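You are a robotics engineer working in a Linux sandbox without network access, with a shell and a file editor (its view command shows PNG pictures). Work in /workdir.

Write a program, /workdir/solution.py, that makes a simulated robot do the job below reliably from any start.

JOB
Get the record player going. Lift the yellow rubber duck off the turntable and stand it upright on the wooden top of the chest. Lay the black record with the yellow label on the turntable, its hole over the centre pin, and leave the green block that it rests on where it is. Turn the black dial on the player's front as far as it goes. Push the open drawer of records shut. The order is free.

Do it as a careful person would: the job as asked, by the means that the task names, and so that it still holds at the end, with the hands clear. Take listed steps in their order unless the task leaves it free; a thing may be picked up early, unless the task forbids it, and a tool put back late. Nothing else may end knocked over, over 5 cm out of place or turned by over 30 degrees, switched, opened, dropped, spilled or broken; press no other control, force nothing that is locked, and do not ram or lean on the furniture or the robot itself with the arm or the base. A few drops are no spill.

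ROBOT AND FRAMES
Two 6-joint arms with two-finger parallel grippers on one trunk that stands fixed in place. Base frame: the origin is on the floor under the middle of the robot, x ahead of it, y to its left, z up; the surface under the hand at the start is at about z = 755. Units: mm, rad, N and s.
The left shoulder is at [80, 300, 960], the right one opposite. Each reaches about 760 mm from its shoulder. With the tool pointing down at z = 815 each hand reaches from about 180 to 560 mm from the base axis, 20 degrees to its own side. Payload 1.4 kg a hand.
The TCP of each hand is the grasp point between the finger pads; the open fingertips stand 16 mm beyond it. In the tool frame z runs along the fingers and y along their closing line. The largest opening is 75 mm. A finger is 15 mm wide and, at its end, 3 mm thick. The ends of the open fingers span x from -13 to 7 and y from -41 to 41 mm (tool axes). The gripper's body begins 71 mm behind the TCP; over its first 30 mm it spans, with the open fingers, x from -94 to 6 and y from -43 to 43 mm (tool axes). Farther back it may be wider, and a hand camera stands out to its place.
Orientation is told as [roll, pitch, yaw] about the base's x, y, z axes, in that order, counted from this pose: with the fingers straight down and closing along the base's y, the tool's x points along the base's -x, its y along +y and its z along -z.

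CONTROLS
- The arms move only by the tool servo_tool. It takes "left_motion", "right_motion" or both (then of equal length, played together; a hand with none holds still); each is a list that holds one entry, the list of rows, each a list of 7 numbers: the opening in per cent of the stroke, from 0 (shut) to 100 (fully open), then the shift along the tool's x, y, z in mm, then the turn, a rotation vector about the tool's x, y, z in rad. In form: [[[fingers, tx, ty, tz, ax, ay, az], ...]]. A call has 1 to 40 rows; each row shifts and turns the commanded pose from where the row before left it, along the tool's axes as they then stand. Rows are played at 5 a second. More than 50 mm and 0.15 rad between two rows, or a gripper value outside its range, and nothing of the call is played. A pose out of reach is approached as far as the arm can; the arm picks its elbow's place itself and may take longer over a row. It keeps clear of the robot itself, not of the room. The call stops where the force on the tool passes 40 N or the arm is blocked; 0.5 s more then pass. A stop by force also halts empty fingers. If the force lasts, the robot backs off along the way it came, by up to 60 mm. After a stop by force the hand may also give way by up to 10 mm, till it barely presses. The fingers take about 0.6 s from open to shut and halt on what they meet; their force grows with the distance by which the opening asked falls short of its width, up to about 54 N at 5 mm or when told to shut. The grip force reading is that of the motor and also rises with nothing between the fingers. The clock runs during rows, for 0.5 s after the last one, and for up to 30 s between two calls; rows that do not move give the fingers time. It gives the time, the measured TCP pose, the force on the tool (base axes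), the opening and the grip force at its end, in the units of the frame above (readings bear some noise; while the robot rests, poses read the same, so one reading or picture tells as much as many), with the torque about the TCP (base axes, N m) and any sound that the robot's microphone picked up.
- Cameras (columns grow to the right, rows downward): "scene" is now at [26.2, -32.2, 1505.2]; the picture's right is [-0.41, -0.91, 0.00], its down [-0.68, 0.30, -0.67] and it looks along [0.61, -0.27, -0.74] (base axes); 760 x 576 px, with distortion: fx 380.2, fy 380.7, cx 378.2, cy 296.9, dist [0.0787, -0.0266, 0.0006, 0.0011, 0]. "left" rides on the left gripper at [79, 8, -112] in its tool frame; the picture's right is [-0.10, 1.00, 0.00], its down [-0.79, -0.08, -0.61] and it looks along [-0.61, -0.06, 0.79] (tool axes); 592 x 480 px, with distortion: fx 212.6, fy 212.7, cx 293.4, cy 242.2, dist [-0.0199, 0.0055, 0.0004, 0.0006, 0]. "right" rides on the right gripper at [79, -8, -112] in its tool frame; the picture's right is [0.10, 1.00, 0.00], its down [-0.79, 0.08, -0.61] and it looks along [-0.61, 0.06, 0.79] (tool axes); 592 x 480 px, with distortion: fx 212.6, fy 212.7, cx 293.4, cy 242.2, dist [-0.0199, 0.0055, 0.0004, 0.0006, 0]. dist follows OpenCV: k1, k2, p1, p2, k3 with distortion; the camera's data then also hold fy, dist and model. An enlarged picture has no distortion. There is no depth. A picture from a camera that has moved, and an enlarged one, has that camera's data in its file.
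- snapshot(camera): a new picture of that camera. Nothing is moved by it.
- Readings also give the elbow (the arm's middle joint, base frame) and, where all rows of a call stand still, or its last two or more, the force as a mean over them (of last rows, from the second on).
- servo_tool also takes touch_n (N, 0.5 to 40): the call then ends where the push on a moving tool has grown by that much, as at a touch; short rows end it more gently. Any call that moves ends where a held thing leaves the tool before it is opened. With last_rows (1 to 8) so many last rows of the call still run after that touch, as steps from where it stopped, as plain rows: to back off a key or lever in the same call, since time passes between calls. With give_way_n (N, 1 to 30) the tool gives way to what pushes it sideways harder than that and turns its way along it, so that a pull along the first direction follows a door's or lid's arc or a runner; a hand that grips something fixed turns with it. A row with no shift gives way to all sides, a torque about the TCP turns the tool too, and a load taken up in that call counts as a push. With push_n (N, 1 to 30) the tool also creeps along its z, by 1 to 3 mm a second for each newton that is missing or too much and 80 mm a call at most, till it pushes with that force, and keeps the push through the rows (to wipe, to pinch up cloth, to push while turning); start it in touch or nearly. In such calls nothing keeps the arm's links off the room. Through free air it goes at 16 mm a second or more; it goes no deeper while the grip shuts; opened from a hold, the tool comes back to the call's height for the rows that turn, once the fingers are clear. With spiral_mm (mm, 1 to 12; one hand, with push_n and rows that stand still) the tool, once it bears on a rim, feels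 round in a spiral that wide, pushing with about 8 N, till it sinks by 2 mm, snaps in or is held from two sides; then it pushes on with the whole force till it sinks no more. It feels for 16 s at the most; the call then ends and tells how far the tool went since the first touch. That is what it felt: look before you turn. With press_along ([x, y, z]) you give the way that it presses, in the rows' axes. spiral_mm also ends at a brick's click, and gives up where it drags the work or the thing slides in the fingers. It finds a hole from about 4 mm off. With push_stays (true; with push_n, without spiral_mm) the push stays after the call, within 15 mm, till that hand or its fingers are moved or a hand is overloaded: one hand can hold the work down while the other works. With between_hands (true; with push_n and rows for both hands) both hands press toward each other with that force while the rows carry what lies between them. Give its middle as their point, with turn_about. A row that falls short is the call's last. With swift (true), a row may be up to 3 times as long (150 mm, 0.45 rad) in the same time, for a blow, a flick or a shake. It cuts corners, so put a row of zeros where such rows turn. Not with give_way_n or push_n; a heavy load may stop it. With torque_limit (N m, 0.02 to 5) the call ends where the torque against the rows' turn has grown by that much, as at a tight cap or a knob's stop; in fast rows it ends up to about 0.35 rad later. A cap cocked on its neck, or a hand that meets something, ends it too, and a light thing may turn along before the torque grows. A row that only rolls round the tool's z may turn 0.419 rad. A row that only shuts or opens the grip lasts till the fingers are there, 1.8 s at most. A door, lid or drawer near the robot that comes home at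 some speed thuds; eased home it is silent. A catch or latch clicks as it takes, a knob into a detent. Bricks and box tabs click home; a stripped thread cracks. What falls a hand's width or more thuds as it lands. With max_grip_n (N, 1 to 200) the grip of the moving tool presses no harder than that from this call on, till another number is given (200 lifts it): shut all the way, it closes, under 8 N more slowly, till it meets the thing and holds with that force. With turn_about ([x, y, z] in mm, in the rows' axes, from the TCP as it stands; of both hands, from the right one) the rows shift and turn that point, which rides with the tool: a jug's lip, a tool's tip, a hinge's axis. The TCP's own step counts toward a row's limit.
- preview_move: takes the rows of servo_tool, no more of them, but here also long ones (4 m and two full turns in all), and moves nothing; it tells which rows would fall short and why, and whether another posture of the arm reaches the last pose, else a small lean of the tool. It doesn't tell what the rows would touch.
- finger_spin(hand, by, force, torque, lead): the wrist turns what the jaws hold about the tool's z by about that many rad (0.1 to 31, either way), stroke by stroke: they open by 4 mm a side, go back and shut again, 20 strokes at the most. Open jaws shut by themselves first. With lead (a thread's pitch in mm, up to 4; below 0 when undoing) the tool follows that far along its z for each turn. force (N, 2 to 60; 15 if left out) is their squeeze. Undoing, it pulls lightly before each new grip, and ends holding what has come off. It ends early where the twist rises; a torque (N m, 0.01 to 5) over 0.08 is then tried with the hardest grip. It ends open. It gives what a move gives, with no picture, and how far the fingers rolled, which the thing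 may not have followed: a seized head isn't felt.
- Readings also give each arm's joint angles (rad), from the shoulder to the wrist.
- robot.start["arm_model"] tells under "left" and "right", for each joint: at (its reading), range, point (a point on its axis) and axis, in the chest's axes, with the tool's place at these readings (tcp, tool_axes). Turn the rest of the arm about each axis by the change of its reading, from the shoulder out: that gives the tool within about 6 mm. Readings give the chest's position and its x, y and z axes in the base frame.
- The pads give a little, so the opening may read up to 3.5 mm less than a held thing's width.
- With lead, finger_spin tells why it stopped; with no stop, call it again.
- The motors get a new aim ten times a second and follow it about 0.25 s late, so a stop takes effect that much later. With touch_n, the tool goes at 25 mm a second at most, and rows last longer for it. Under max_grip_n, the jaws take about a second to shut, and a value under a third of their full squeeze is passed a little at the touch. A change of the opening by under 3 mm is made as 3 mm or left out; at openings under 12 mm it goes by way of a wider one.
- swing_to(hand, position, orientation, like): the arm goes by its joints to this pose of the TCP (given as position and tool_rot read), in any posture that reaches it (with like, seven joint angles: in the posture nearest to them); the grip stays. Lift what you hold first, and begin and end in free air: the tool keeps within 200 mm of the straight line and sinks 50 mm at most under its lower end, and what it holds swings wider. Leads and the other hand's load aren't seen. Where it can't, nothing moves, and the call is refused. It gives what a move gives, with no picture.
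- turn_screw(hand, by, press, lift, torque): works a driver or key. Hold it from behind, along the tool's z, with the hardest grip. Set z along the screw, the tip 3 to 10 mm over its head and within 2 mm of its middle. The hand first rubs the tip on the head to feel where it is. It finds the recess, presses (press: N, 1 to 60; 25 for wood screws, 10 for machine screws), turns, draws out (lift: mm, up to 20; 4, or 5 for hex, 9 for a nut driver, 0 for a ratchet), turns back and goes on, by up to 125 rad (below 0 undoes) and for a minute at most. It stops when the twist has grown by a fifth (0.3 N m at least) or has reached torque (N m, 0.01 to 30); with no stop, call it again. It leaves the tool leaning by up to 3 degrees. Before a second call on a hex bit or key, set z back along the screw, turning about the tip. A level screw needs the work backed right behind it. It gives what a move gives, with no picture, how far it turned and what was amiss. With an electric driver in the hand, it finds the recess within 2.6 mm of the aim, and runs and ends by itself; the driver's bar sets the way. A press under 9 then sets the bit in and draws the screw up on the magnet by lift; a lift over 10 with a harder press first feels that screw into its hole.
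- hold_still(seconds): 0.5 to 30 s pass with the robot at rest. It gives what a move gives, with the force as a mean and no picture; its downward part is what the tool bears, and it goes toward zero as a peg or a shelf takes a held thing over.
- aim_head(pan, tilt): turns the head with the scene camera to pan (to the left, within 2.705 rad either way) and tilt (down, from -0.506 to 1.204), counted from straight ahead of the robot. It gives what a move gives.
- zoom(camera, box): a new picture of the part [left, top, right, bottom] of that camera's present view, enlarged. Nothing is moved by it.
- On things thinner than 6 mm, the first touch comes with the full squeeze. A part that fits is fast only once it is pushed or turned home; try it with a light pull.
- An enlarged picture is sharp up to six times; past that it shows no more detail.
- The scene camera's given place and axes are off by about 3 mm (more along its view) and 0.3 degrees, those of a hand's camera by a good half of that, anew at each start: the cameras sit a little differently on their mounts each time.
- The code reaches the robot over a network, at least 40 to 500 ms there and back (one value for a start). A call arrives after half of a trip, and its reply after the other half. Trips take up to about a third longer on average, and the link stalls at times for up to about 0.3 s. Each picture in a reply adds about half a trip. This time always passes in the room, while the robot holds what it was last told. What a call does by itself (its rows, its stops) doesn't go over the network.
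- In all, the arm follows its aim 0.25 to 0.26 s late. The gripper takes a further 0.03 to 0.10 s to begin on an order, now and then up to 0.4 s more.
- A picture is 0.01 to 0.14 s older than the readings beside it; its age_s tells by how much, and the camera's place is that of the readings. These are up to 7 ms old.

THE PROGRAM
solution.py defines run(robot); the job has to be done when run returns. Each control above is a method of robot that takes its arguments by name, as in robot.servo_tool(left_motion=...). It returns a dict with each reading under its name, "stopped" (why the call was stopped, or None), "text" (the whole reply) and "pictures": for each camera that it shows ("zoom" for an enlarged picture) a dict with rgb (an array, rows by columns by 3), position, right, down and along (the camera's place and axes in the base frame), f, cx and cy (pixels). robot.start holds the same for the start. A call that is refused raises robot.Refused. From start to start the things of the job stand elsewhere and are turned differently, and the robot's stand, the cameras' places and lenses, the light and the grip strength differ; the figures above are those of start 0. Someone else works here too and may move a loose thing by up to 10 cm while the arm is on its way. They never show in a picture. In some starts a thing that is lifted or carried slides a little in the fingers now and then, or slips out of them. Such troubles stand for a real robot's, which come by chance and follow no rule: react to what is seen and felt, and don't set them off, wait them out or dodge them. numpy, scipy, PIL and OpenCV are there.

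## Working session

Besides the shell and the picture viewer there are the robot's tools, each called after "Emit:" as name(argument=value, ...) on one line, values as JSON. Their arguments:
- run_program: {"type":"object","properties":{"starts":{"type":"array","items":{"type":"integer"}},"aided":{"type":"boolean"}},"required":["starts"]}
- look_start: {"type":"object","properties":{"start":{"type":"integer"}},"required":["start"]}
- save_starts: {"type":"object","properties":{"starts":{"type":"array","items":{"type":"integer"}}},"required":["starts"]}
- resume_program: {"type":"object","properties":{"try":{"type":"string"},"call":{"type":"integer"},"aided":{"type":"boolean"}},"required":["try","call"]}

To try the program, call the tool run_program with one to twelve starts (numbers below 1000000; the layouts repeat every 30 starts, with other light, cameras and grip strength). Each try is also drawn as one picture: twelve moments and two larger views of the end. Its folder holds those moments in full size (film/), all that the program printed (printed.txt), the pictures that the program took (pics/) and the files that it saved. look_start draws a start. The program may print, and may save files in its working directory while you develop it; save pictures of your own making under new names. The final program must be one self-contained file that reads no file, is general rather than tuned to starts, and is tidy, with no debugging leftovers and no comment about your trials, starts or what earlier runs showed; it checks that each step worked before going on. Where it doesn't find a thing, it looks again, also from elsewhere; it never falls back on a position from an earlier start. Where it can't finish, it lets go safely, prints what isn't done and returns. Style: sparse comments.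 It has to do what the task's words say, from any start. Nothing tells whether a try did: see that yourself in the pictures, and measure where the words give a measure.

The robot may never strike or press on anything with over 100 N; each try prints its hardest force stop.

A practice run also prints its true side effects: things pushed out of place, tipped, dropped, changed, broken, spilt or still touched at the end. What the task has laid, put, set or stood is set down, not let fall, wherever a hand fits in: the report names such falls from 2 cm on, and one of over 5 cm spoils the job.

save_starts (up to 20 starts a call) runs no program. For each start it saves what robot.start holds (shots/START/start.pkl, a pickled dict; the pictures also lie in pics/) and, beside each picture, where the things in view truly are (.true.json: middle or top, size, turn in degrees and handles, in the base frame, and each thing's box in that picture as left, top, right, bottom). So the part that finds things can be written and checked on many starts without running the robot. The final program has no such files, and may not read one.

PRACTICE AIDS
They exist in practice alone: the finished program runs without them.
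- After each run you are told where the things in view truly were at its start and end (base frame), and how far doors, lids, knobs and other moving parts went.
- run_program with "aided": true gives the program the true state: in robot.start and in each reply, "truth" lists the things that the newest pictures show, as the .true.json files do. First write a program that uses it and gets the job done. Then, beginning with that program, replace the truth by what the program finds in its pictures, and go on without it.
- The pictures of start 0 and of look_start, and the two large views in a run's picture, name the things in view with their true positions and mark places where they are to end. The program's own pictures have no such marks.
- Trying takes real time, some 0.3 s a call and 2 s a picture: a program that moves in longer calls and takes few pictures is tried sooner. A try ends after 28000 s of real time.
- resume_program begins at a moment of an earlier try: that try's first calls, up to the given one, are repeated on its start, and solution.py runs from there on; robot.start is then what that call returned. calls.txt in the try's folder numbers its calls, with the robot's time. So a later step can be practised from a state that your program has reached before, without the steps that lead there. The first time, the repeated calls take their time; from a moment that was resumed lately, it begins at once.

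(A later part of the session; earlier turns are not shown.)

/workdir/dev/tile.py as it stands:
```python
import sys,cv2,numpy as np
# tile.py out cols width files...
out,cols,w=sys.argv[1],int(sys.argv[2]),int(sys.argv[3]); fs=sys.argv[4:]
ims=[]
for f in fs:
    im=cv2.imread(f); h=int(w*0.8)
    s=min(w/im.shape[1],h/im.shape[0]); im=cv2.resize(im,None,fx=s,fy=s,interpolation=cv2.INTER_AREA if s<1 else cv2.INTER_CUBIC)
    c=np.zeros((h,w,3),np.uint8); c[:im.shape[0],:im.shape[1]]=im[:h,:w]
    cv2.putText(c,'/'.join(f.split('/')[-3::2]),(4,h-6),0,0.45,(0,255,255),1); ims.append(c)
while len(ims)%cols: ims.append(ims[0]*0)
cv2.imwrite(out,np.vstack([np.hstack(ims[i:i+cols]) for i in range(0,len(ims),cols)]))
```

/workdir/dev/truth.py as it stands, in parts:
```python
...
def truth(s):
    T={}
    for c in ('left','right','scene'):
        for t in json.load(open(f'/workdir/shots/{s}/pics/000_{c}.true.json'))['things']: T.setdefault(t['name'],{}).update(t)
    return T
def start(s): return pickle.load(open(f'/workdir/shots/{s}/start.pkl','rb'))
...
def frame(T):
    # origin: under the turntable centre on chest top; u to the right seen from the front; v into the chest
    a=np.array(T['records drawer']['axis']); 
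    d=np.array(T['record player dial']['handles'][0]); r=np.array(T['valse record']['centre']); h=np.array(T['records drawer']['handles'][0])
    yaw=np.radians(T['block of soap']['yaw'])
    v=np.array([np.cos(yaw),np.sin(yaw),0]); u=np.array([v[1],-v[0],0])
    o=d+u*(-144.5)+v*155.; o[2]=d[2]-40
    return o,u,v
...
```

View /workdir/dev/t.jpg

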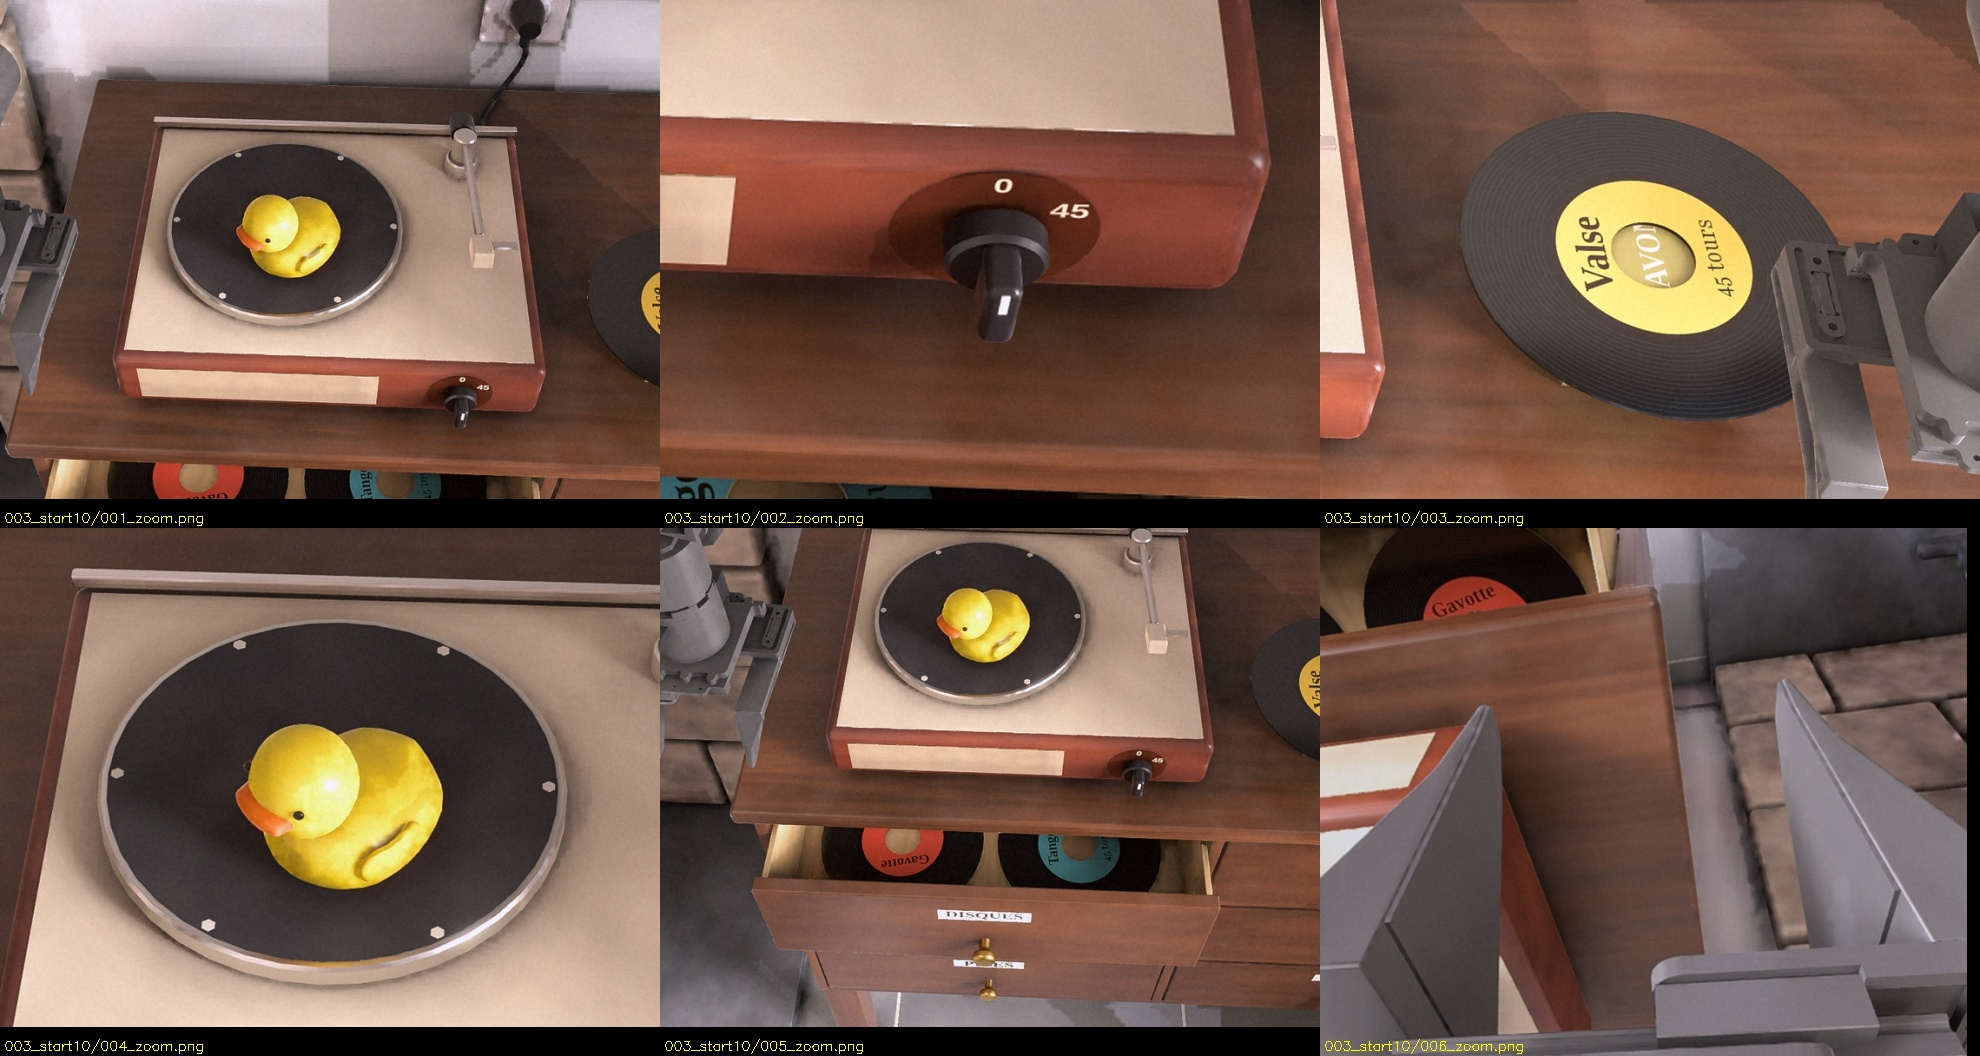

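View /workdir/runs/003_start10/film.png

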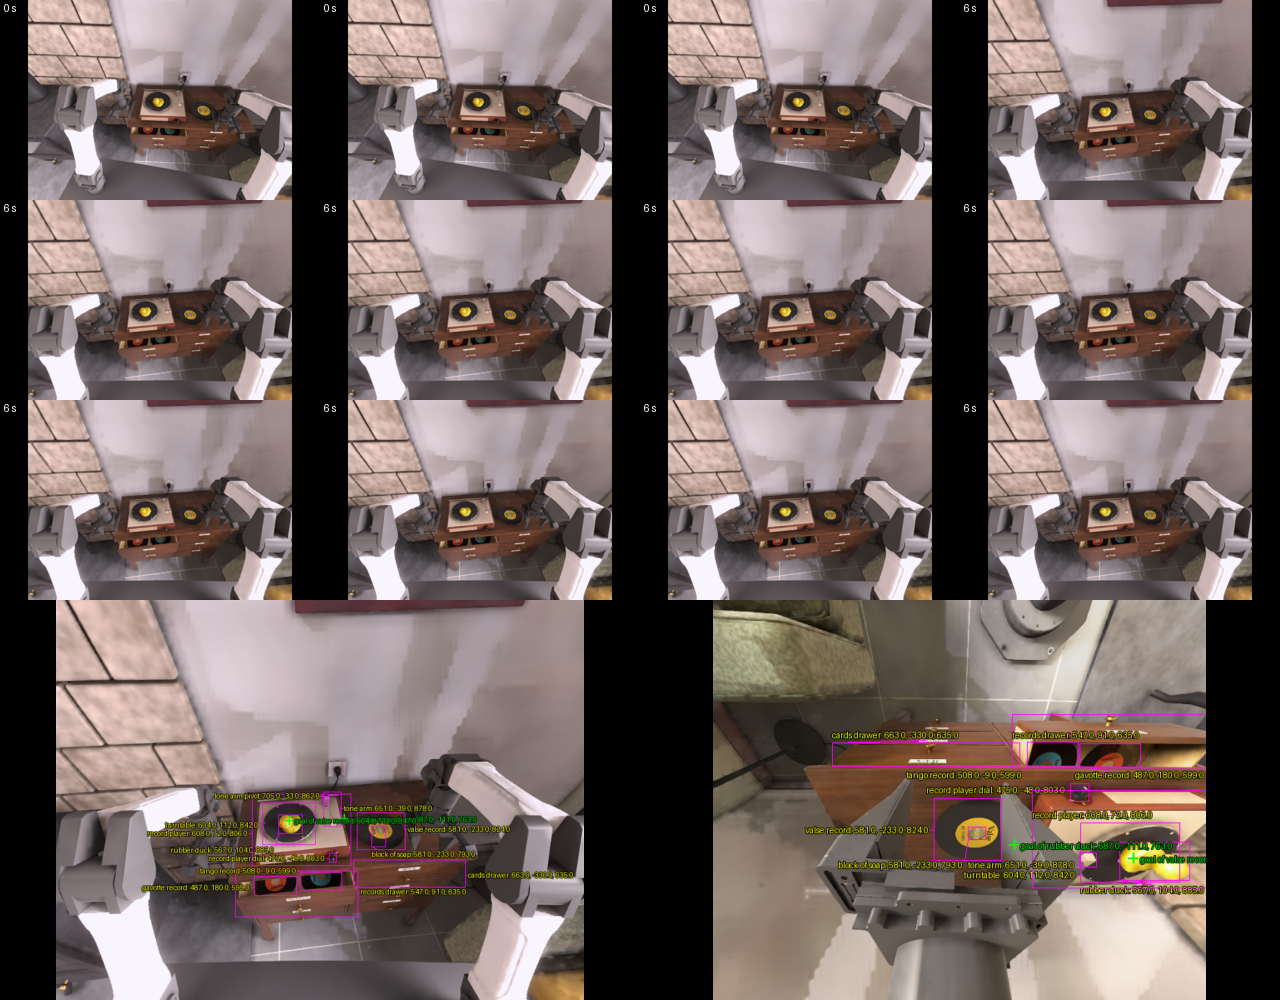

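```bash
cd /workdir; cat > dev/kin.py <<'E'
import numpy as np
from scipy.spatial.transform import Rotation as Rot
IDX=[0,1,3,4,5,6]
DOWN=np.diag([-1.,1,-1])
def rodr(a,t):
    K=np.array([[0,-a[2],a[1]],[a[2],0,-a[0]],[-a[1],a[0],0]])
    return np.eye(3)+np.sin(t)*K+(1-np.cos(t))*K@K
class Kin:
    def __init__(s,start,hand):
        m=start['arm_model'][hand]
        s.at=np.array(m['at'])[IDX]; s.rng=np.array(m['range'])[IDX]
        c=np.array([0,0,960.])
        s.pt=np.array(m['point'])[IDX]+c; s.ax=np.array(m['axis'],float)[IDX]; s.ax/=np.linalg.norm(s.ax,axis=1)[:,None]
        s.tcp=np.array(m['tcp'])+c; s.R=Rot.from_matrix(np.array(m['tool_axes']).T).as_matrix()
    def fk(s,q,full=False):
        R=np.eye(3); t=np.zeros(3); P=[];A=[]
        for i in range(6):
            P.append(R@s.pt[i]+t); A.append(R@s.ax[i])
            Ri=rodr(s.ax[i],q[i]-s.at[i]); t=t+R@(s.pt[i]-Ri@s.pt[i]); R=R@Ri
        p=R@s.tcp+t; Rt=R@s.R
        return (p,Rt,np.array(P),np.array(A)) if full else (p,Rt)
def toolR(rpy): return Rot.from_euler('xyz',rpy).as_matrix()@DOWN
E
python3 - <<'E'
import sys; sys.path.insert(0,'dev')
from truth import *; from kin import *
np.set_printoptions(precision=1,suppress=True)
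for s in (0,2,4):
  for h in ('left','right'):
    k=Kin(start(s),h); p,R,P,A=k.fk([0,0,np.pi/2,0,np.pi/2,0],True); print(s,h,p,P.tolist() and np.round(P,1).tolist(),np.round(A,2).tolist()); print(np.round(R,3).tolist())
for s in ss:
    T=truth(s); d=T['rubber duck']; o,u,v=frame(T)
    c=np.array(d['centre']); a=np.radians(d['yaw']); e=np.array([np.cos(a),np.sin(a),0])
    f=lambda p,y: round(np.hypot(p[0]-60,p[1]-y)-20)
    b=np.degrees(np.arctan2(c[1]+300,c[0]-60))
    print(s,'duck R',f(c,-300),'L',f(c,300),'head',f(c+15*e,-300),f(c+15*e,300),'rel yaw',round((d['yaw']-b+180)%360-180),'off',round(np.linalg.norm((c-o)[:2])),' tt',f(o,-300),f(o,300),'rec',f(T['valse record']['centre'],-300),f(T['valse record']['centre'],300),'dial',f(T['record player dial']['centre'],-300),f(T['record player dial']['centre'],300))
E
cat > solution.py <<'E'
import numpy as np, cv2, pickle
from scipy.spatial.transform import Rotation as Rot
DOWN=np.diag([-1.,1,-1])
def proj(p, P):
    d=np.asarray(P,float)-p['position']
    x,y=d@p['right']/(d@p['along']),d@p['down']/(d@p['along'])
    r=x*x+y*y; k=p.get('dist',[0]*5)
    s=1+k[0]*r+k[1]*r*r
    return np.array([p['cx']+p['f']*x*s,p['cy']+p.get('fy',p['f'])*y*s])
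def run(robot):
    T={t['name']:t for t in robot.start['truth']}
    p=robot.start['pictures']['scene']
    def zoom(P,h):
        c=proj(p,P)
        return robot.zoom(camera='scene',box=[int(c[0]-h*1.32),int(c[1]-h),int(c[0]+h*1.32),int(c[1]+h)])
    zoom([606,-575,835],45)
    zoom([560,-570,800],85)
    def mv(rows,tag,**k):
        r=robot.servo_tool(left_motion=[rows],**k)
        print(tag,r['time_s'],r['left_position'],r['left_tool_rot'],r['left_contact_force'],r['left_joint angles'],r['stopped'],list(r['pictures']))
        return r
    print(robot.start['left_position'],robot.start['left_tool_rot'])
    for i in range(3): mv([[100,0,0,0,0,0,0]],'zero')
    for i in range(5): mv([[100,0,0,-2,0,0,0]],'up2')
    for i in range(5): mv([[100,0,0,2,0,0,0]],'down2')
    for i in range(4): mv([[100,0,2,0,0,0,0]],'y2')
    for i in range(4): mv([[100,0,-2,0,0,0,0]],'y-2')
    for i in range(3): mv([[100,-20,0,0,0,0,0]]*2,'x40')
    for i in range(3): mv([[100,20,0,0,0,0,0]]*2,'x-40')
    r=robot.aim_head(pan=0.5,tilt=0.8)
    p=robot.snapshot(camera='scene')['pictures']['scene']
    log=[]
    for rpy,pos in (([0,0,0],[400,200,1000]),([0,0,1.57],[400,200,1000]),([0,-1.0,0],[550,200,1050]),([0,0,-1.2],[400,200,1000]),([-1.2,0,0],[400,50,1050])):
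        try:
            r=robot.swing_to(hand='left',position=pos,orientation=rpy)
        except robot.Refused as e:
            print('refused',e); continue
        print('swing',r['time_s'],r['left_position'],r['left_tool_rot'],r['left_joint angles'])
        R=Rot.from_euler('xyz',r['left_tool_rot']).as_matrix()@DOWN
        z=zoom(np.array(r['left_position'])+R@[0,0,-90],110)
        r.pop('truth'); log.append((r,z['pictures']['zoom']))
        mv([[100,0,0,0,0,0,0]],'zero')
    pickle.dump(log,open('log.pkl','wb'))
E
```

```text
0 left [ 565.3  299.9 1240. ] [[60.0, 300.0, 919.1], [80.0, 300.0, 960.0], [80.0, 300.0, 1224.0], [325.0, 300.0, 1284.0], [399.0, 299.9, 1323.4], [434.3, 300.0, 1283.9]] [[0.0, 0.0, -1.0], [0.0, 1.0, 0.0], [0.0, 1.0, 0.0], [0.0, 1.0, 0.0], [-0.0, 0.0, 1.0], [-1.0, 0.0, 0.0]]
[[-0.0, 0.0, 1.0], [-0.0, 1.0, -0.0], [-1.0, -0.0, -0.0]]
0 right [ 565.3 -300.  1240. ] [[60.0, -300.0, 919.1], [80.0, -300.0, 960.0], [80.0, -300.0, 1223.9], [325.0, -299.9, 1284.0], [399.0, -300.0, 1323.5], [434.3, -300.0, 1284.0]] [[0.0, 0.0, 1.0], [-0.0, 1.0, 0.0], [-0.0, 1.0, 0.0], [-0.0, 1.0, 0.0], [0.0, 0.0, -1.0], [1.0, -0.0, 0.0]]
[[0.0, 0.0, 1.0], [0.0, 1.0, -0.0], [-1.0, 0.0, 0.0]]
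2 left [ 565.3  300.  1240. ] [[60.0, 300.0, 919.1], [80.0, 300.0, 960.0], [80.0, 300.0, 1224.0], [325.0, 300.0, 1284.0], [399.0, 300.0, 1323.5], [434.3, 300.0, 1283.9]] [[0.0, 0.0, -1.0], [0.0, 1.0, 0.0], [0.0, 1.0, 0.0], [0.0, 1.0, 0.0], [-0.0, 0.0, 1.0], [-1.0, 0.0, -0.0]]
[[0.0, 0.0, 1.0], [0.0, 1.0, -0.0], [-1.0, 0.0, 0.0]]
2 right [ 565.3 -300.1 1240.1] [[60.0, -300.0, 919.1], [80.0, -300.0, 960.0], [80.0, -299.9, 1224.0], [325.0, -300.0, 1284.0], [399.0, -300.0, 1323.6], [434.3, -300.0, 1284.0]] [[0.0, 0.0, 1.0], [0.0, 1.0, 0.0], [0.0, 1.0, -0.0], [0.0, 1.0, -0.0], [-0.0, -0.0, -1.0], [1.0, 0.0, -0.0]]
[[-0.0, -0.0, 1.0], [0.0, 1.0, 0.0], [-1.0, 0.0, -0.0]]
4 left [ 565.3  300.1 1240. ] [[60.0, 300.0, 919.1], [80.0, 300.0, 960.0], [80.0, 299.9, 1224.0], [325.0, 300.0, 1284.0], [399.0, 300.0, 1323.5], [434.3, 300.1, 1284.0]] [[0.0, 0.0, -1.0], [-0.0, 1.0, 0.0], [-0.0, 1.0, 0.0], [-0.0, 1.0, 0.0], [-0.0, 0.0, 1.0], [-1.0, -0.0, -0.0]]
[[0.0, -0.0, 1.0], [-0.0, 1.0, 0.0], [-1.0, -0.0, 0.0]]
4 right [ 565.2 -300.1 1240. ] [[60.0, -300.0, 919.1], [80.1, -300.0, 960.0], [79.9, -300.0, 1224.0], [325.0, -299.9, 1284.0], [399.0, -300.0, 1323.5], [434.3, -300.0, 1284.0]] [[0.0, 0.0, 1.0], [-0.0, 1.0, 0.0], [-0.0, 1.0, 0.0], [-0.0, 1.0, 0.0], [0.0, 0.0, -1.0], [1.0, -0.0, 0.0]]
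[[0.0, 0.0, 1.0], [-0.0, 1.0, -0.0], [-1.0, -0.0, 0.0]]
0 duck R 733 L 818 head 736 811 rel yaw 76 off 44  tt 750 802 rec 451 738 dial 550 636
1 duck R 682 L 746 head 695 760 rel yaw -31 off 48  tt 722 753 rec 397 661 dial 532 576
2 duck R 512 L 945 head 507 950 rel yaw -108 off 39  tt 498 953 rec 236 821 dial 296 766
3 duck R 697 L 714 head 696 703 rel yaw 91 off 46  tt 742 746 rec 416 650 dial 553 567
4 duck R 688 L 704 head 674 700 rel yaw -156 off 52  tt 727 756 rec 408 673 dial 534 581
5 duck R 624 L 1063 head 630 1075 rel yaw -69 off 54  tt 591 1013 rec 295 846 dial 395 817
6 duck R 708 L 711 head 706 699 rel yaw 98 off 45  tt 718 751 rec 401 672 dial 525 577
7 duck R 679 L 739 head 667 725 rel yaw 141 off 39  tt 718 761 rec 393 667 dial 528 583
8 duck R 663 L 733 head 663 722 rel yaw 90 off 45  tt 706 752 rec 393 682 dial 512 582
9 duck R 757 L 785 head 765 800 rel yaw -57 off 55  tt 704 762 rec 405 713 dial 505 601
10 duck R 628 L 524 head 626 510 rel yaw 99 off 41  tt 664 559 rec 505 725 dial 466 522
11 duck R 633 L 698 head 648 707 rel yaw 2 off 48  tt 673 702 rec 330 581 dial 501 514
12 duck R 722 L 793 head 716 799 rel yaw -111 off 36  tt 715 763 rec 408 698 dial 519 595
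13 duck R 744 L 786 head 731 782 rel yaw -153 off 37  tt 713 778 rec 407 712 dial 516 611
14 duck R 695 L 817 head 680 805 rel yaw 172 off 43  tt 667 774 rec 361 711 dial 472 607
15 duck R 532 L 975 head 532 966 rel yaw 94 off 37  tt 505 965 rec 251 837 dial 302 780
16 duck R 655 L 817 head 665 832 rel yaw -47 off 51  tt 686 811 rec 369 716 dial 494 634
17 duck R 724 L 747 head 736 750 rel yaw 35 off 35  tt 756 779 rec 444 698 dial 561 606
18 duck R 498 L 973 head 498 979 rel yaw -94 off 41  tt 467 932 rec 223 816 dial 264 749
20 duck R 656 L 748 head 669 750 rel yaw 34 off 57  tt 711 797 rec 412 737 dial 510 632
21 duck R 540 L 969 head 554 977 rel yaw 23 off 38  tt 542 990 rec 277 853 dial 340 803
22 duck R 679 L 777 head 671 763 rel yaw 123 off 56  tt 721 780 rec 399 684 dial 530 603
23 duck R 665 L 758 head 660 744 rel yaw 111 off 39  tt 695 760 rec 380 686 dial 503 590
24 duck R 659 L 808 head 671 810 rel yaw 38 off 50  tt 678 854 rec 382 777 dial 478 684
25 duck R 670 L 748 head 659 748 rel yaw -137 off 49  tt 698 737 rec 391 683 dial 502 573
26 duck R 665 L 738 head 667 728 rel yaw 83 off 47  tt 672 777 rec 373 724 dial 473 614
27 duck R 570 L 1001 head 585 1015 rel yaw -3 off 39  tt 547 998 rec 289 866 dial 343 811
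28 duck R 702 L 769 head 715 783 rel yaw -33 off 34  tt 715 754 rec 393 666 dial 524 578
29 duck R 485 L 970 head 475 956 rel yaw 133 off 48  tt 528 1018 rec 286 879 dial 322 830
```

Emit:
run_program(starts=[5], aided=true)

```text
start 5: the program ran to its end; ended at 47 s after 46 calls; force stops 0; side effects: none; picture: runs/004_start5/film.png
truly, at the start (base frame, mm): rubber duck middle [612.0, -632.0, 873.0], turned -100.0 degrees; music chest top top [381.0, -651.0, 751.0], turned -176.0 degrees; valse record middle [262.0, -542.0, 812.0], turned -86.0 degrees; turntable top [606.0, -575.0, 835.0], turned -176.0 degrees; record player dial middle [450.0, -441.0, 791.0], turned to 0.0 degrees (shut 0.0, open 60.0); records drawer middle [587.0, -517.0, 623.0], slid to 70.0 (shut 0.0, open 299.0); block of soap middle [262.0, -542.0, 781.0], turned -86.0 degrees; tone arm middle [453.0, -618.0, 866.0], turned to -13.6 degrees (shut -14.0, open 0.0); tone arm pivot middle [458.0, -672.0, 850.0], turned to 0.0 degrees (shut 0.0, open 36.0); cards drawer middle [162.0, -620.0, 623.0], slid to 0.0 (shut 0.0, open 299.0); record player plug middle [397.0, -866.0, 851.0], turned -176.0 degrees
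truly, at the end (base frame, mm): music chest top top [381.0, -651.0, 751.0], turned -176.0 degrees; valse record middle [262.0, -542.0, 812.0], turned -86.0 degrees; record player dial middle [450.0, -441.0, 791.0], turned to 0.0 degrees (shut 0.0, open 60.0); records drawer middle [587.0, -517.0, 623.0], slid to 70.0 (shut 0.0, open 299.0); block of soap middle [262.0, -542.0, 781.0], turned -86.0 degrees; tone arm middle [453.0, -618.0, 866.0], turned to -13.6 degrees (shut -14.0, open 0.0); cards drawer middle [162.0, -620.0, 623.0], slid to 0.0 (shut 0.0, open 299.0); record player plug middle [397.0, -866.0, 851.0], turned -176.0 degrees
truly, parts that move: record player dial turns from 0 (shut) to 60 (open) degrees: 0 at the start, 0 to 0 on the way, 0 at the end; records drawer slides from 0 (shut) to 299 (open) mm: 70 at the start, 70 to 70 on the way, 70 at the end; tone arm turns from -14 (shut) to 0 (open) degrees: -13.6 at the start, -13.6 to -13.6 on the way, -13.6 at the end; tone arm pivot turns from 0 (shut) to 36 (open) degrees: 0 at the start, 0 to 0 on the way, 0 at the end; cards drawer slides from 0 (shut) to 299 (open) mm: 0 at the start, 0 to 0 on the way, 0 at the end
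075, 0.0, 1.571, 1.494, 1.578, -0.023] None []
y-2 19.0 [305.1, 305.6, 1024.2] [0.007, 0.0, -0.009] [0.0, -1.0, -1.1] [-0.014, 0.075, 0.0, 1.571, 1.494, 1.578, -0.023] None []
y-2 20.0 [304.9, 304.4, 1024.1] [0.005, 0.0, -0.008] [-0.2, 1.3, -0.9] [-0.01, 0.077, 0.0, 1.571, 1.494, 1.576, -0.019] None []
y-2 21.0 [305.0, 302.3, 1024.1] [0.005, 0.0, -0.01] [-1.4, 0.7, -1.9] [-0.003, 0.077, 0.0, 1.571, 1.494, 1.576, -0.014] None []
y-2 22.0 [305.5, 301.1, 1024.7] [0.005, -0.001, -0.01] [-2.2, 0.9, -2.1] [0.002, 0.077, 0.0, 1.567, 1.494, 1.576, -0.009] None []
x40 23.2 [345.7, 300.7, 1026.7] [0.005, -0.014, -0.011] [-4.9, 1.1, -2.5] [0.002, 0.225, 0.0, 1.384, 1.517, 1.576, -0.009] None []
x40 24.5 [365.3, 299.6, 1025.2] [0.005, -0.015, -0.011] [-3.4, 0.2, -2.4] [0.005, 0.304, 0.0, 1.292, 1.531, 1.576, -0.005] None []
x40 25.5 [374.9, 300.1, 1023.6] [0.005, -0.019, -0.009] [2.9, 0.2, 0.6] [0.003, 0.342, 0.0, 1.246, 1.534, 1.576, -0.005] None []
x-40 26.7 [336.4, 299.9, 1023.5] [0.005, -0.015, -0.009] [3.7, -0.2, 3.7] [0.003, 0.183, 0.0, 1.449, 1.494, 1.576, -0.005] None []
x-40 27.9 [296.8, 299.2, 1021.2] [0.005, -0.015, -0.01] [6.0, 1.4, 2.9] [0.007, 0.03, 0.0, 1.628, 1.468, 1.576, -0.002] None []
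x-40 29.1 [258.1, 299.1, 1018.9] [0.005, -0.021, -0.009] [3.3, 0.4, 2.5] [0.009, -0.122, 0.0, 1.782, 1.463, 1.576, 0.0] None []
swing 33.4 [399.1, 200.7, 1001.3] [-0.004, -0.007, -0.005] [0.253, 0.501, 0.0, 1.11, 1.524, 1.569, 0.248]
zero 34.9 [399.3, 200.7, 1001.2] [-0.005, -0.009, -0.005] [-4.6, 3.1, -2.1] [0.253, 0.501, 0.0, 1.11, 1.522, 1.569, 0.248] None []
swing 36.4 [401.0, 198.8, 998.4] [0.007, 0.0, 1.562] [0.166, 0.295, 0.0, 1.412, 1.442, 1.571, 1.728]
zero 37.9 [400.9, 198.9, 998.2] [0.007, -0.002, 1.562] [2.8, -1.8, 2.0] [0.166, 0.295, 0.0, 1.412, 1.442, 1.571, 1.728] None []
swing 39.5 [551.3, 200.9, 1046.3] [-0.007, -0.993, 0.01] [0.258, 0.211, 0.0, 1.611, 0.342, 1.787, 0.148]
zero 40.9 [551.2, 200.8, 1046.3] [-0.005, -0.993, 0.009] [2.6, -0.6, 0.2] [0.258, 0.211, 0.0, 1.611, 0.342, 1.787, 0.147] None []
swing 42.3 [399.0, 202.6, 1002.1] [0.007, -0.002, -1.192] [0.372, 0.435, 0.0, 1.206, 1.494, 1.574, -0.819]
zero 43.8 [398.8, 201.9, 1001.2] [0.005, 0.0, -1.194] [-3.7, 1.8, -2.4] [0.375, 0.436, 0.0, 1.206, 1.496, 1.574, -0.82] None []
swing 45.3 [402.4, 48.8, 1047.5] [-1.192, 0.0, 0.0] [0.246, 0.349, 0.0, 1.604, 0.639, 0.449, 0.595]
zero 46.8 [402.4, 48.8, 1047.3] [-1.192, 0.0, 0.0] [3.9, -0.2, 0.9] [0.246, 0.349, 0.0, 1.604, 0.639, 0.449, 0.595] None []
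```

```bash
cd /workdir; head -20 runs/004_start5/printed.txt | cut -c1-150; ls runs/004_start5 runs/004_start5/pics; python3 dev/tile.py dev/t.jpg 3 660 $(ls runs/004_start5/pics/*zoom.png | sed '2d')
```

```text
[305.4, 300.1, 1033.5] [0.005, -0.002, -0.009]
zero 1.8 [305.4, 300.0, 1033.5] [0.005, -0.002, -0.009] [0.2, -0.6, -0.5] [0.003, 0.084, 0.0, 1.525, 1.531, 1.576, -0.005] None []
zero 2.8 [305.4, 300.0, 1033.5] [0.005, -0.002, -0.009] [-0.1, -0.1, 0.5] [0.003, 0.084, 0.0, 1.525, 1.531, 1.576, -0.005] None []
zero 3.8 [305.4, 300.0, 1033.5] [0.005, -0.002, -0.009] [-0.2, 0.3, -0.1] [0.003, 0.084, 0.0, 1.525, 1.531, 1.576, -0.005] None []
up2 4.8 [305.0, 300.4, 1033.6] [0.005, 0.0, -0.009] [-1.1, -0.5, -1.2] [0.003, 0.082, 0.0, 1.525, 1.532, 1.576, -0.005] None []
up2 5.8 [305.0, 300.3, 1033.6] [0.005, 0.0, -0.009] [-0.6, -0.5, -1.2] [0.003, 0.082, 0.0, 1.525, 1.532, 1.576, -0.005] None []
up2 6.9 [305.0, 300.1, 1033.6] [0.005, 0.0, -0.009] [-0.4, 0.1, -0.5] [0.003, 0.082, 0.0, 1.525, 1.532, 1.576, -0.005] None []
up2 7.9 [305.0, 299.9, 1033.6] [0.005, 0.0, -0.01] [-2.9, 0.4, -1.8] [0.005, 0.084, 0.0, 1.525, 1.532, 1.576, -0.005] None []
up2 8.9 [305.1, 300.0, 1033.6] [0.005, 0.0, -0.01] [-0.2, 0.0, -0.7] [0.005, 0.082, 0.0, 1.525, 1.532, 1.576, -0.005] None []
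down2 9.9 [305.9, 300.3, 1033.4] [0.005, -0.003, -0.009] [2.3, -0.8, 1.3] [0.003, 0.082, 0.0, 1.525, 1.529, 1.576, -0.005] None []
down2 10.9 [305.2, 300.0, 1030.7] [0.005, 0.0, -0.01] [3.4, 0.0, 1.9] [0.005, 0.082, 0.0, 1.539, 1.52, 1.576, -0.005] None []
down2 11.9 [304.6, 300.1, 1029.1] [0.005, 0.0, -0.01] [3.2, -0.5, 2.6] [0.005, 0.079, 0.0, 1.55, 1.513, 1.576, -0.005] None []
down2 12.9 [305.1, 300.0, 1027.3] [0.005, -0.002, -0.01] [2.7, 0.3, 1.4] [0.005, 0.079, 0.0, 1.557, 1.506, 1.576, -0.005] None []
down2 13.9 [304.9, 299.7, 1025.0] [0.005, 0.0, -0.01] [5.4, 0.3, 2.5] [0.007, 0.077, 0.0, 1.567, 1.497, 1.576, -0.005] None []
y2 14.9 [305.6, 300.8, 1024.8] [0.005, -0.002, -0.009] [2.2, -0.5, 0.8] [0.002, 0.077, 0.0, 1.567, 1.494, 1.576, -0.007] None []
y2 15.9 [304.9, 302.2, 1024.3] [0.005, 0.0, -0.007] [1.8, -1.3, -0.1] [-0.003, 0.075, 0.0, 1.571, 1.494, 1.576, -0.01] None []
y2 16.9 [305.0, 304.6, 1024.2] [0.007, 0.0, -0.007] [1.9, -0.4, 0.5] [-0.01, 0.075, 0.0, 1.571, 1.494, 1.578, -0.017] None []
y2 17.9 [305.0, 306.1, 1024.2] [0.007, 0.0, -0.007] [1.2, -0.9, 0.5] [-0.016, 0.075, 0.0, 1.571, 1.494, 1.578, -0.023] None []
y-2 19.0 [305.1, 305.6, 1024.2] [0.007, 0.0, -0.009] [0.0, -1.0, -1.1] [-0.014, 0.075, 0.0, 1.571, 1.494, 1.578, -0.023] None []
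y-2 20.0 [304.9, 304.4, 1024.1] [0.005, 0.0, -0.008] [-0.2, 1.3, -0.9] [-0.01, 0.077, 0.0, 1.571, 1.494, 1.576, -0.019] None []
runs/004_start5:
calls.txt
film
film.png
log.pkl
pics
printed.txt
solution.py

runs/004_start5/pics:
000_left.json
000_left.png
000_right.json
000_right.png
000_scene.json
000_scene.png
001_zoom.json
001_zoom.png
002_zoom.json
002_zoom.png
036_scene.json
036_scene.png
038_zoom.json
038_zoom.png
041_zoom.json
041_zoom.png
045_zoom.json
045_zoom.png
048_zoom.json
048_zoom.png
052_zoom.json
052_zoom.png
```

View /workdir/dev/t.jpg

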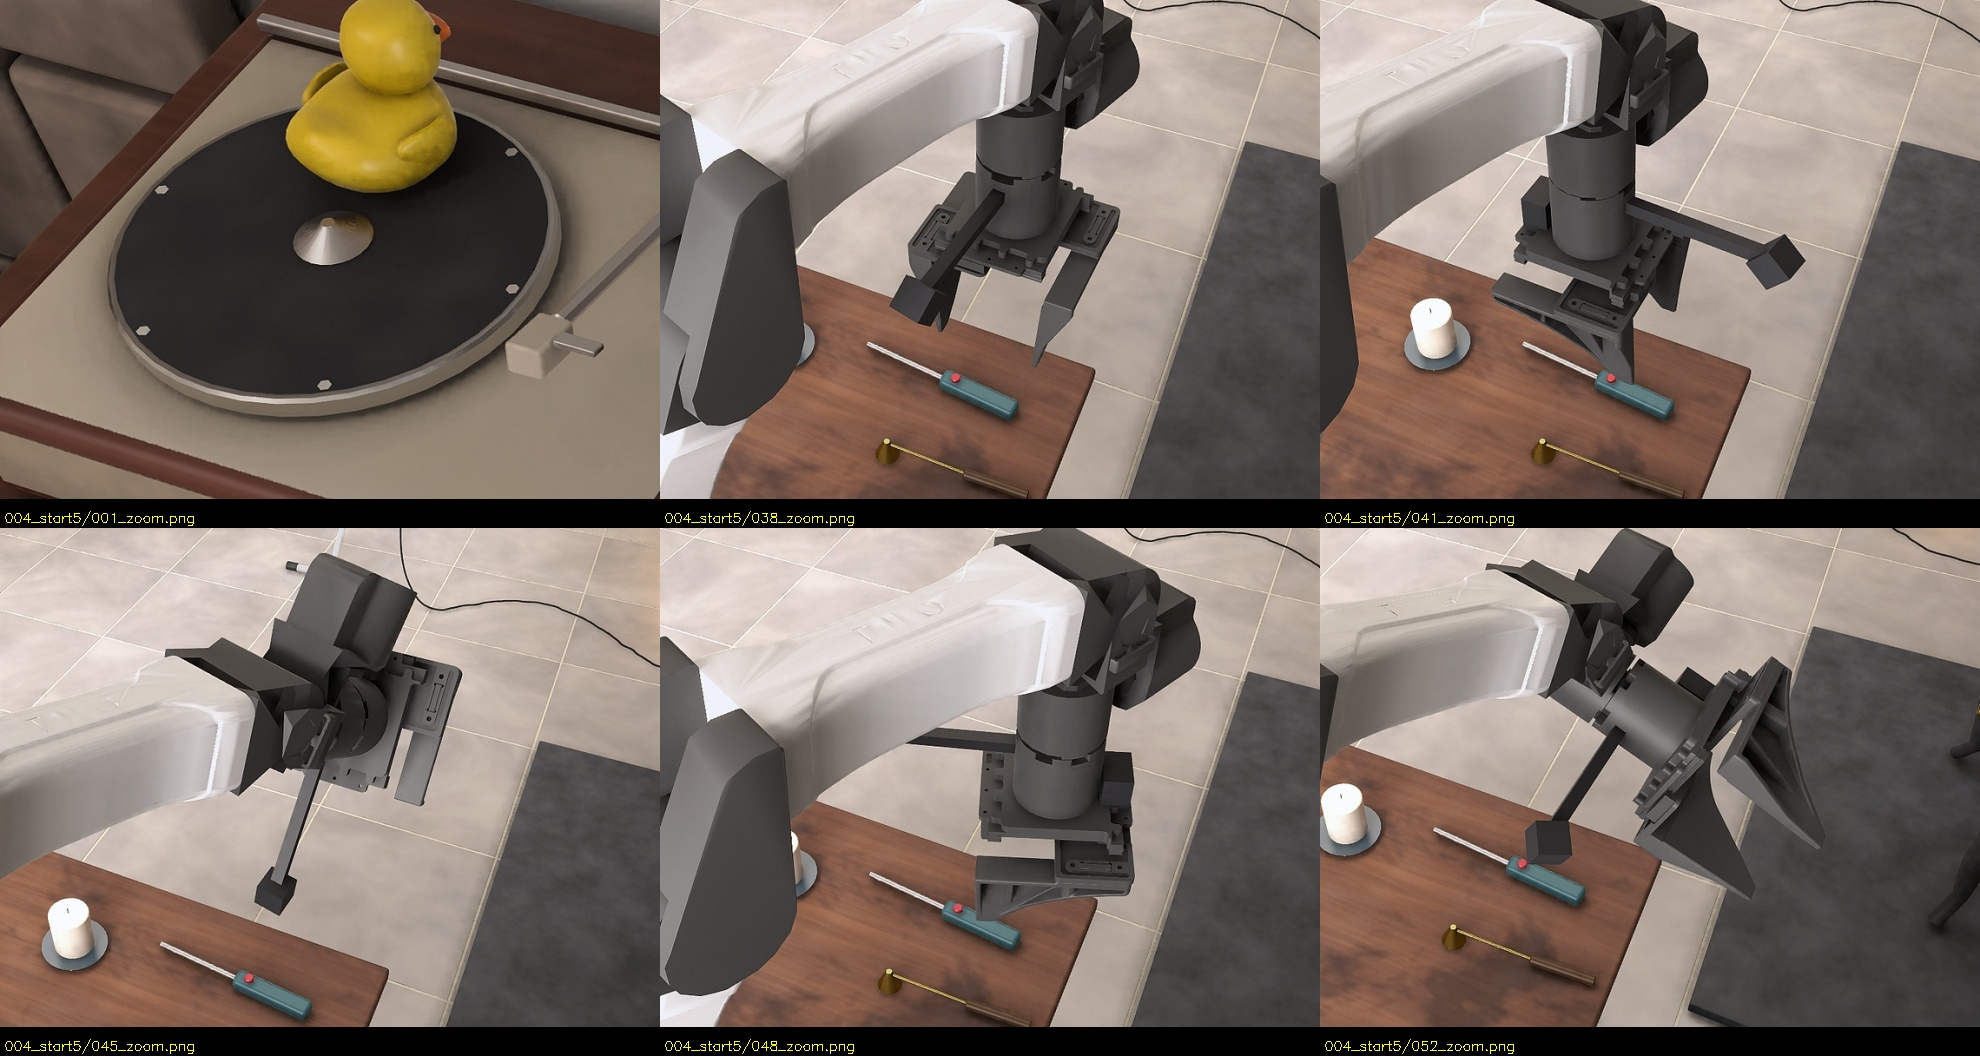

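```bash
cd /workdir; cat > dev/base.py <<'E'
import numpy as np, cv2, pickle
from scipy.spatial.transform import Rotation as Rot
DOWN=np.diag([-1.,1,-1])
SIDE={'left':1.,'right':-1.}
LO=np.array([-2.583,-1.536,0.035,-1.536,0.035,-2.059]); HI=np.array([3.019,2.059,3.054,1.536,3.107,2.059])
L1=264.; L2=np.hypot(245,60); BEND=np.arctan2(60,245); L3=74.; L4=166.3; OFF=44.
def unit(v): return np.asarray(v,float)/np.linalg.norm(v,axis=-1,keepdims=True)
def fk(hand,q):
    q=np.asarray(q,float); s=SIDE[hand]; a=-s*q[...,0]; z0=np.zeros_like(a)
    r=np.stack([np.cos(a),np.sin(a),z0],-1); n=np.stack([-np.sin(a),np.cos(a),z0],-1); up=np.stack([z0,z0,z0+1],-1)
    c=lambda t:np.cos(t)[...,None]; sn=lambda t:np.sin(t)[...,None]
    d=lambda t:c(t)*r-sn(t)*up
    f=q[...,1]+q[...,2]-np.pi/2; phi=f+q[...,3]
    S=np.array([60,300*s,960.])+20*r; E=S+L1*d(q[...,1]-np.pi/2); P=E+L2*d(f-BEND); W=P+L3*d(phi)
    yaw=s*(q[...,4]-np.pi/2); roll=-s*q[...,5]
    x0=d(phi+np.pi/2); z=c(yaw)*d(phi)+sn(yaw)*n; y0=np.cross(z,x0)
    x=c(roll)*x0+sn(roll)*y0; y=np.cross(z,x)
    return W+L4*z+OFF*x,np.stack([x,y,z],-1),(S,E,P,W,x0)
def ik(hand,p,R):
    s=SIDE[hand]; x,z=R[...,0],R[...,2]
    W=p-L4*z-OFF*x-np.array([60,300*s,960.])
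    a=np.arctan2(W[...,1],W[...,0]); z0=np.zeros_like(a)
    r=np.stack([np.cos(a),np.sin(a),z0],-1); n=np.stack([-np.sin(a),np.cos(a),z0],-1)
    yaw=np.arcsin(np.clip((z*n).sum(-1),-1,1)); phi=np.arctan2(-z[...,2],(z*r).sum(-1))
    h=np.hypot(W[...,0],W[...,1])-20-L3*np.cos(phi); v=W[...,2]+L3*np.sin(phi); D=np.hypot(h,v)
    k=np.arccos(np.clip((D*D-L1*L1-L2*L2)/(2*L1*L2),-1,1))
    q2=np.arctan2(h,v)-np.arctan2(L2*np.sin(k),L1+L2*np.cos(k)); q3=k+BEND
    x0=-np.sin(phi)[...,None]*r; x0[...,2]=-np.cos(phi)
    roll=np.arctan2((x*np.cross(z,x0)).sum(-1),(x*x0).sum(-1))
    q=np.stack([-s*a,q2,q3,phi-q2-q3+np.pi/2,np.pi/2+s*yaw,-s*roll],-1)
    return q,L1+L2-D
def toolR(rpy): return Rot.from_euler('xyz',rpy).as_matrix()@DOWN
def rpy(R): return Rot.from_matrix(R@DOWN).as_euler('xyz').tolist()
def qof(r,h): return np.array(r[h+'_joint angles'])[[0,1,3,4,5,6]]
def pose(r,h): return np.array(r[h+'_position']),toolR(r[h+'_tool_rot'])
def q7(q): return [float(x) for x in np.insert(q,2,0)]
def proj(p,P):
    d=np.asarray(P,float)-p['position']
    z=d@p['along']; x,y=d@p['right']/z,d@p['down']/z
    r=x*x+y*y; k=p.get('dist',[0]*5)
    s=1+k[0]*r+k[1]*r*r
    return np.stack([p['cx']+p['f']*(x*s+2*k[2]*x*y+k[3]*(r+2*x*x)),p['cy']+p.get('fy',p['f'])*(y*s+k[2]*(r+2*y*y)+2*k[3]*x*y)],-1)
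def ray(p,uv):
    K=np.array([[p['f'],0,p['cx']],[0,p.get('fy',p['f']),p['cy']],[0,0,1]])
    xy=cv2.undistortPoints(np.asarray(uv,float).reshape(-1,1,2),K,np.array(p.get('dist',[0]*5),float)).reshape(-1,2)
    return unit(xy[:,:1]*p['right']+xy[:,1:]*p['down']+p['along'])
def onz(p,uv,z):
    d=ray(p,uv); return p['position']+d*((z-p['position'][2])/d[:,2:])
def rows_for(p,R,poses,grip):
    out=[]
    for p1,R1 in poses:
        out.append([float(grip),*(R.T@(p1-p)).tolist(),*Rot.from_matrix(R.T@R1).as_rotvec().tolist()]); p,R=p1,R1
    return out
E
python3 - <<'E'
import sys; sys.path.insert(0,'dev')
from truth import *; from base import *; from kin import Kin
np.set_printoptions(precision=2,suppress=True)
for h in ('left','right'):
    k=Kin(start(0),h); q=np.array([.3,.6,1.2,.5,.7,-.9]); p,R=k.fk(q); p2,R2,_=fk(h,q); print(p,p2,np.abs(R-R2).max(),ik(h,p2,R2))
p=start(1)['pictures']['scene']
s=760/660
for z in (880,893,905): print(onz(p,np.array([[1250-660,450],[1150-660,325],[780-660,414],[1080-660,495]])*s,z))
p=start(2)['pictures']['scene']
print(onz(p,np.array([[1766-1320,306],[1672-1320,273],[1500-1320,494],[1680-1320,480]])*s,893))
E
cat dev/base.py - > solution.py <<'E'
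def run(robot):
    rng=np.random.default_rng(0)
    r=robot.aim_head(pan=0.3,tilt=0.8)
    p=robot.snapshot(camera='scene')['pictures']['scene']
    def zoom(P,h):
        c=proj(p,P)
        return robot.zoom(camera='scene',box=[int(c[0]-h*1.32),int(c[1]-h),int(c[0]+h*1.32),int(c[1]+h)])['pictures']['zoom']
    log=[]; h='left'
    for ax,sg,pos in ((1,1,[480,20,950]),(0,1,[480,20,950]),(0,-1,[620,120,950])):
        pos=np.array(pos,float); e=unit(p['position']-pos)*sg
        best=None
        for a in np.arange(0,6.28,0.05):
            b1=unit(np.cross(e,[0,0,1])); z=np.cos(a)*b1+np.sin(a)*np.cross(e,b1)
            R=np.stack([np.cross(e,z),e,z],1) if ax==1 else np.stack([e,np.cross(z,e),z],1)
            for Rr in ([R,R@np.diag([-1,-1,1])] if ax==1 else [R]):
                q,m=ik(h,pos+50*z,Rr); mm=min((q-LO).min(),(HI-q).min(),m/100)
                if best is None or mm>best[0]: best=(mm,q,pos+50*z,Rr)
        print(best[:2])
        if best[0]<0: continue
        r=robot.swing_to(hand=h,position=best[2].tolist(),orientation=rpy(best[3]),like=q7(best[1]))
        for g in (100,0):
            r=robot.servo_tool(left_motion=[[[g,0,0,0,0,0,0]]*5]); r.pop('truth',0)
            log.append((r,zoom(pos-30*best[3][:,2],70),robot.snapshot(camera='left')['pictures']['left']))
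    data=[]
    for q0 in ([0.2,0.4,1.4,0.9,1.57,0],[0.3,1.0,0.7,0.2,1.2,1.0],[0.2,0.5,1.7,0.5,0.25,0.3]):
        P,R,_=fk(h,q0)
        r=robot.swing_to(hand=h,position=P.tolist(),orientation=rpy(R),like=q7(q0))
        print('swing',np.round(qof(r,h)-q0,3))
        for i in range(40):
            qa=qof(r,h); qb=np.array(q0)+rng.normal(0,1,6)*0.07 if i%3==0 else qa+rng.normal(0,1,6)*0.02
            n=int(rng.choice([2,5]))
            P,R,_=fk(h,qa); ps=[fk(h,qa+(qb-qa)*(k+1)/n)[:2] for k in range(n)]
            try: r=robot.servo_tool(left_motion=[rows_for(P,R,ps,0)])
            except robot.Refused: continue
            data.append((qa,qb,qof(r,h),n,r['left_contact_force'],r['left_position'],r['left_tool_rot'],r['stopped']))
    pickle.dump((log,data),open('log.pkl','wb'))
E
```

```text
[ 561.77   34.76 1021.99] [ 561.86   34.86 1022.01] 0.0001442965240444627 (array([ 0.3,  0.6,  1.2,  0.5,  0.7, -0.9]), np.float64(58.285166729010086))
[ 561.87  -34.94 1022.03] [ 561.86  -34.86 1022.01] 0.00011345478390827057 (array([ 0.3,  0.6,  1.2,  0.5,  0.7, -0.9]), np.float64(58.285166729010086))
[[ -76.37 -411.14  880.  ]
 [ 139.37 -364.31  880.  ]
 [ 158.41  301.41  880.  ]
 [ -67.88 -134.27  880.  ]]
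[[ -74.35 -402.72  893.  ]
 [ 136.79 -356.89  893.  ]
 [ 155.42  294.62  893.  ]
 [ -66.04 -131.76  893.  ]]
[[ -72.48 -394.96  905.  ]
 [ 134.41 -350.05  905.  ]
 [ 152.67  288.35  905.  ]
 [ -64.34 -129.45  905.  ]]
[[ -71.02 -415.93  893.  ]
 [ 147.53 -360.29  893.  ]
 [ 146.41  142.71  893.  ]
 [ -79.28  -42.51  893.  ]]
```

Emit:
run_program(starts=[5])

```text
start 5: the program ran to its end; ended at 215 s after 146 calls; force stops 0; side effects: none; picture: runs/005_start5/film.png
truly, at the start (base frame, mm): rubber duck middle [612.0, -632.0, 873.0], turned -100.0 degrees; music chest top top [381.0, -651.0, 751.0], turned -176.0 degrees; valse record middle [262.0, -542.0, 812.0], turned -86.0 degrees; turntable top [606.0, -575.0, 835.0], turned -176.0 degrees; record player dial middle [450.0, -441.0, 791.0], turned to 0.0 degrees (shut 0.0, open 60.0); records drawer middle [587.0, -517.0, 623.0], slid to 70.0 (shut 0.0, open 299.0); block of soap middle [262.0, -542.0, 781.0], turned -86.0 degrees; tone arm middle [453.0, -618.0, 866.0], turned to -13.6 degrees (shut -14.0, open 0.0); tone arm pivot middle [458.0, -672.0, 850.0], turned to 0.0 degrees (shut 0.0, open 36.0); cards drawer middle [162.0, -620.0, 623.0], slid to 0.0 (shut 0.0, open 299.0); record player plug middle [397.0, -866.0, 851.0], turned -176.0 degrees
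truly, at the end (base frame, mm): rubber duck middle [612.0, -632.0, 873.0], turned -100.0 degrees; music chest top top [381.0, -651.0, 751.0], turned -176.0 degrees; valse record middle [262.0, -542.0, 812.0], turned -86.0 degrees; turntable top [606.0, -575.0, 835.0], turned -176.0 degrees; record player dial middle [450.0, -441.0, 791.0], turned to 0.0 degrees (shut 0.0, open 60.0); records drawer middle [587.0, -517.0, 623.0], slid to 70.0 (shut 0.0, open 299.0); block of soap middle [262.0, -542.0, 781.0], turned -86.0 degrees; tone arm middle [453.0, -618.0, 866.0], turned to -13.6 degrees (shut -14.0, open 0.0); tone arm pivot middle [458.0, -672.0, 850.0], turned to 0.0 degrees (shut 0.0, open 36.0); cards drawer middle [162.0, -620.0, 623.0], slid to 0.0 (shut 0.0, open 299.0); record player plug middle [397.0, -866.0, 851.0], turned -176.0 degrees
truly, parts that move: record player dial turns from 0 (shut) to 60 (open) degrees: 0 at the start, 0 to 0 on the way, 0 at the end; records drawer slides from 0 (shut) to 299 (open) mm: 70 at the start, 70 to 70 on the way, 70 at the end; tone arm turns from -14 (shut) to 0 (open) degrees: -13.6 at the start, -13.6 to -13.6 on the way, -13.6 at the end; tone arm pivot turns from 0 (shut) to 36 (open) degrees: 0 at the start, 0 to 0 on the way, 0 at the end; cards drawer slides from 0 (shut) to 299 (open) mm: 0 at the start, 0 to 0 on the way, 0 at the end
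(np.float64(0.35969796531124176), array([ 0.34462003,  0.85512859,  1.72713375, -1.17630203,  0.42608699,
        1.04651621]))
(np.float64(0.20778981324135262), array([0.34394561, 1.13584857, 0.8911154 , 1.01578878, 0.24278981,
       1.03320454]))
(np.float64(0.36655341852242884), array([ 0.14543874,  0.96637123,  1.52797884, -1.16944658,  0.40982902,
       -0.58823278]))
swing [-0.005  0.017  0.     0.002 -0.006 -0.007]
swing [-0.002 -0.012 -0.005  0.018  0.011 -0.007]
swing [ 0.002  0.006 -0.005 -0.011  0.005  0.004]
```

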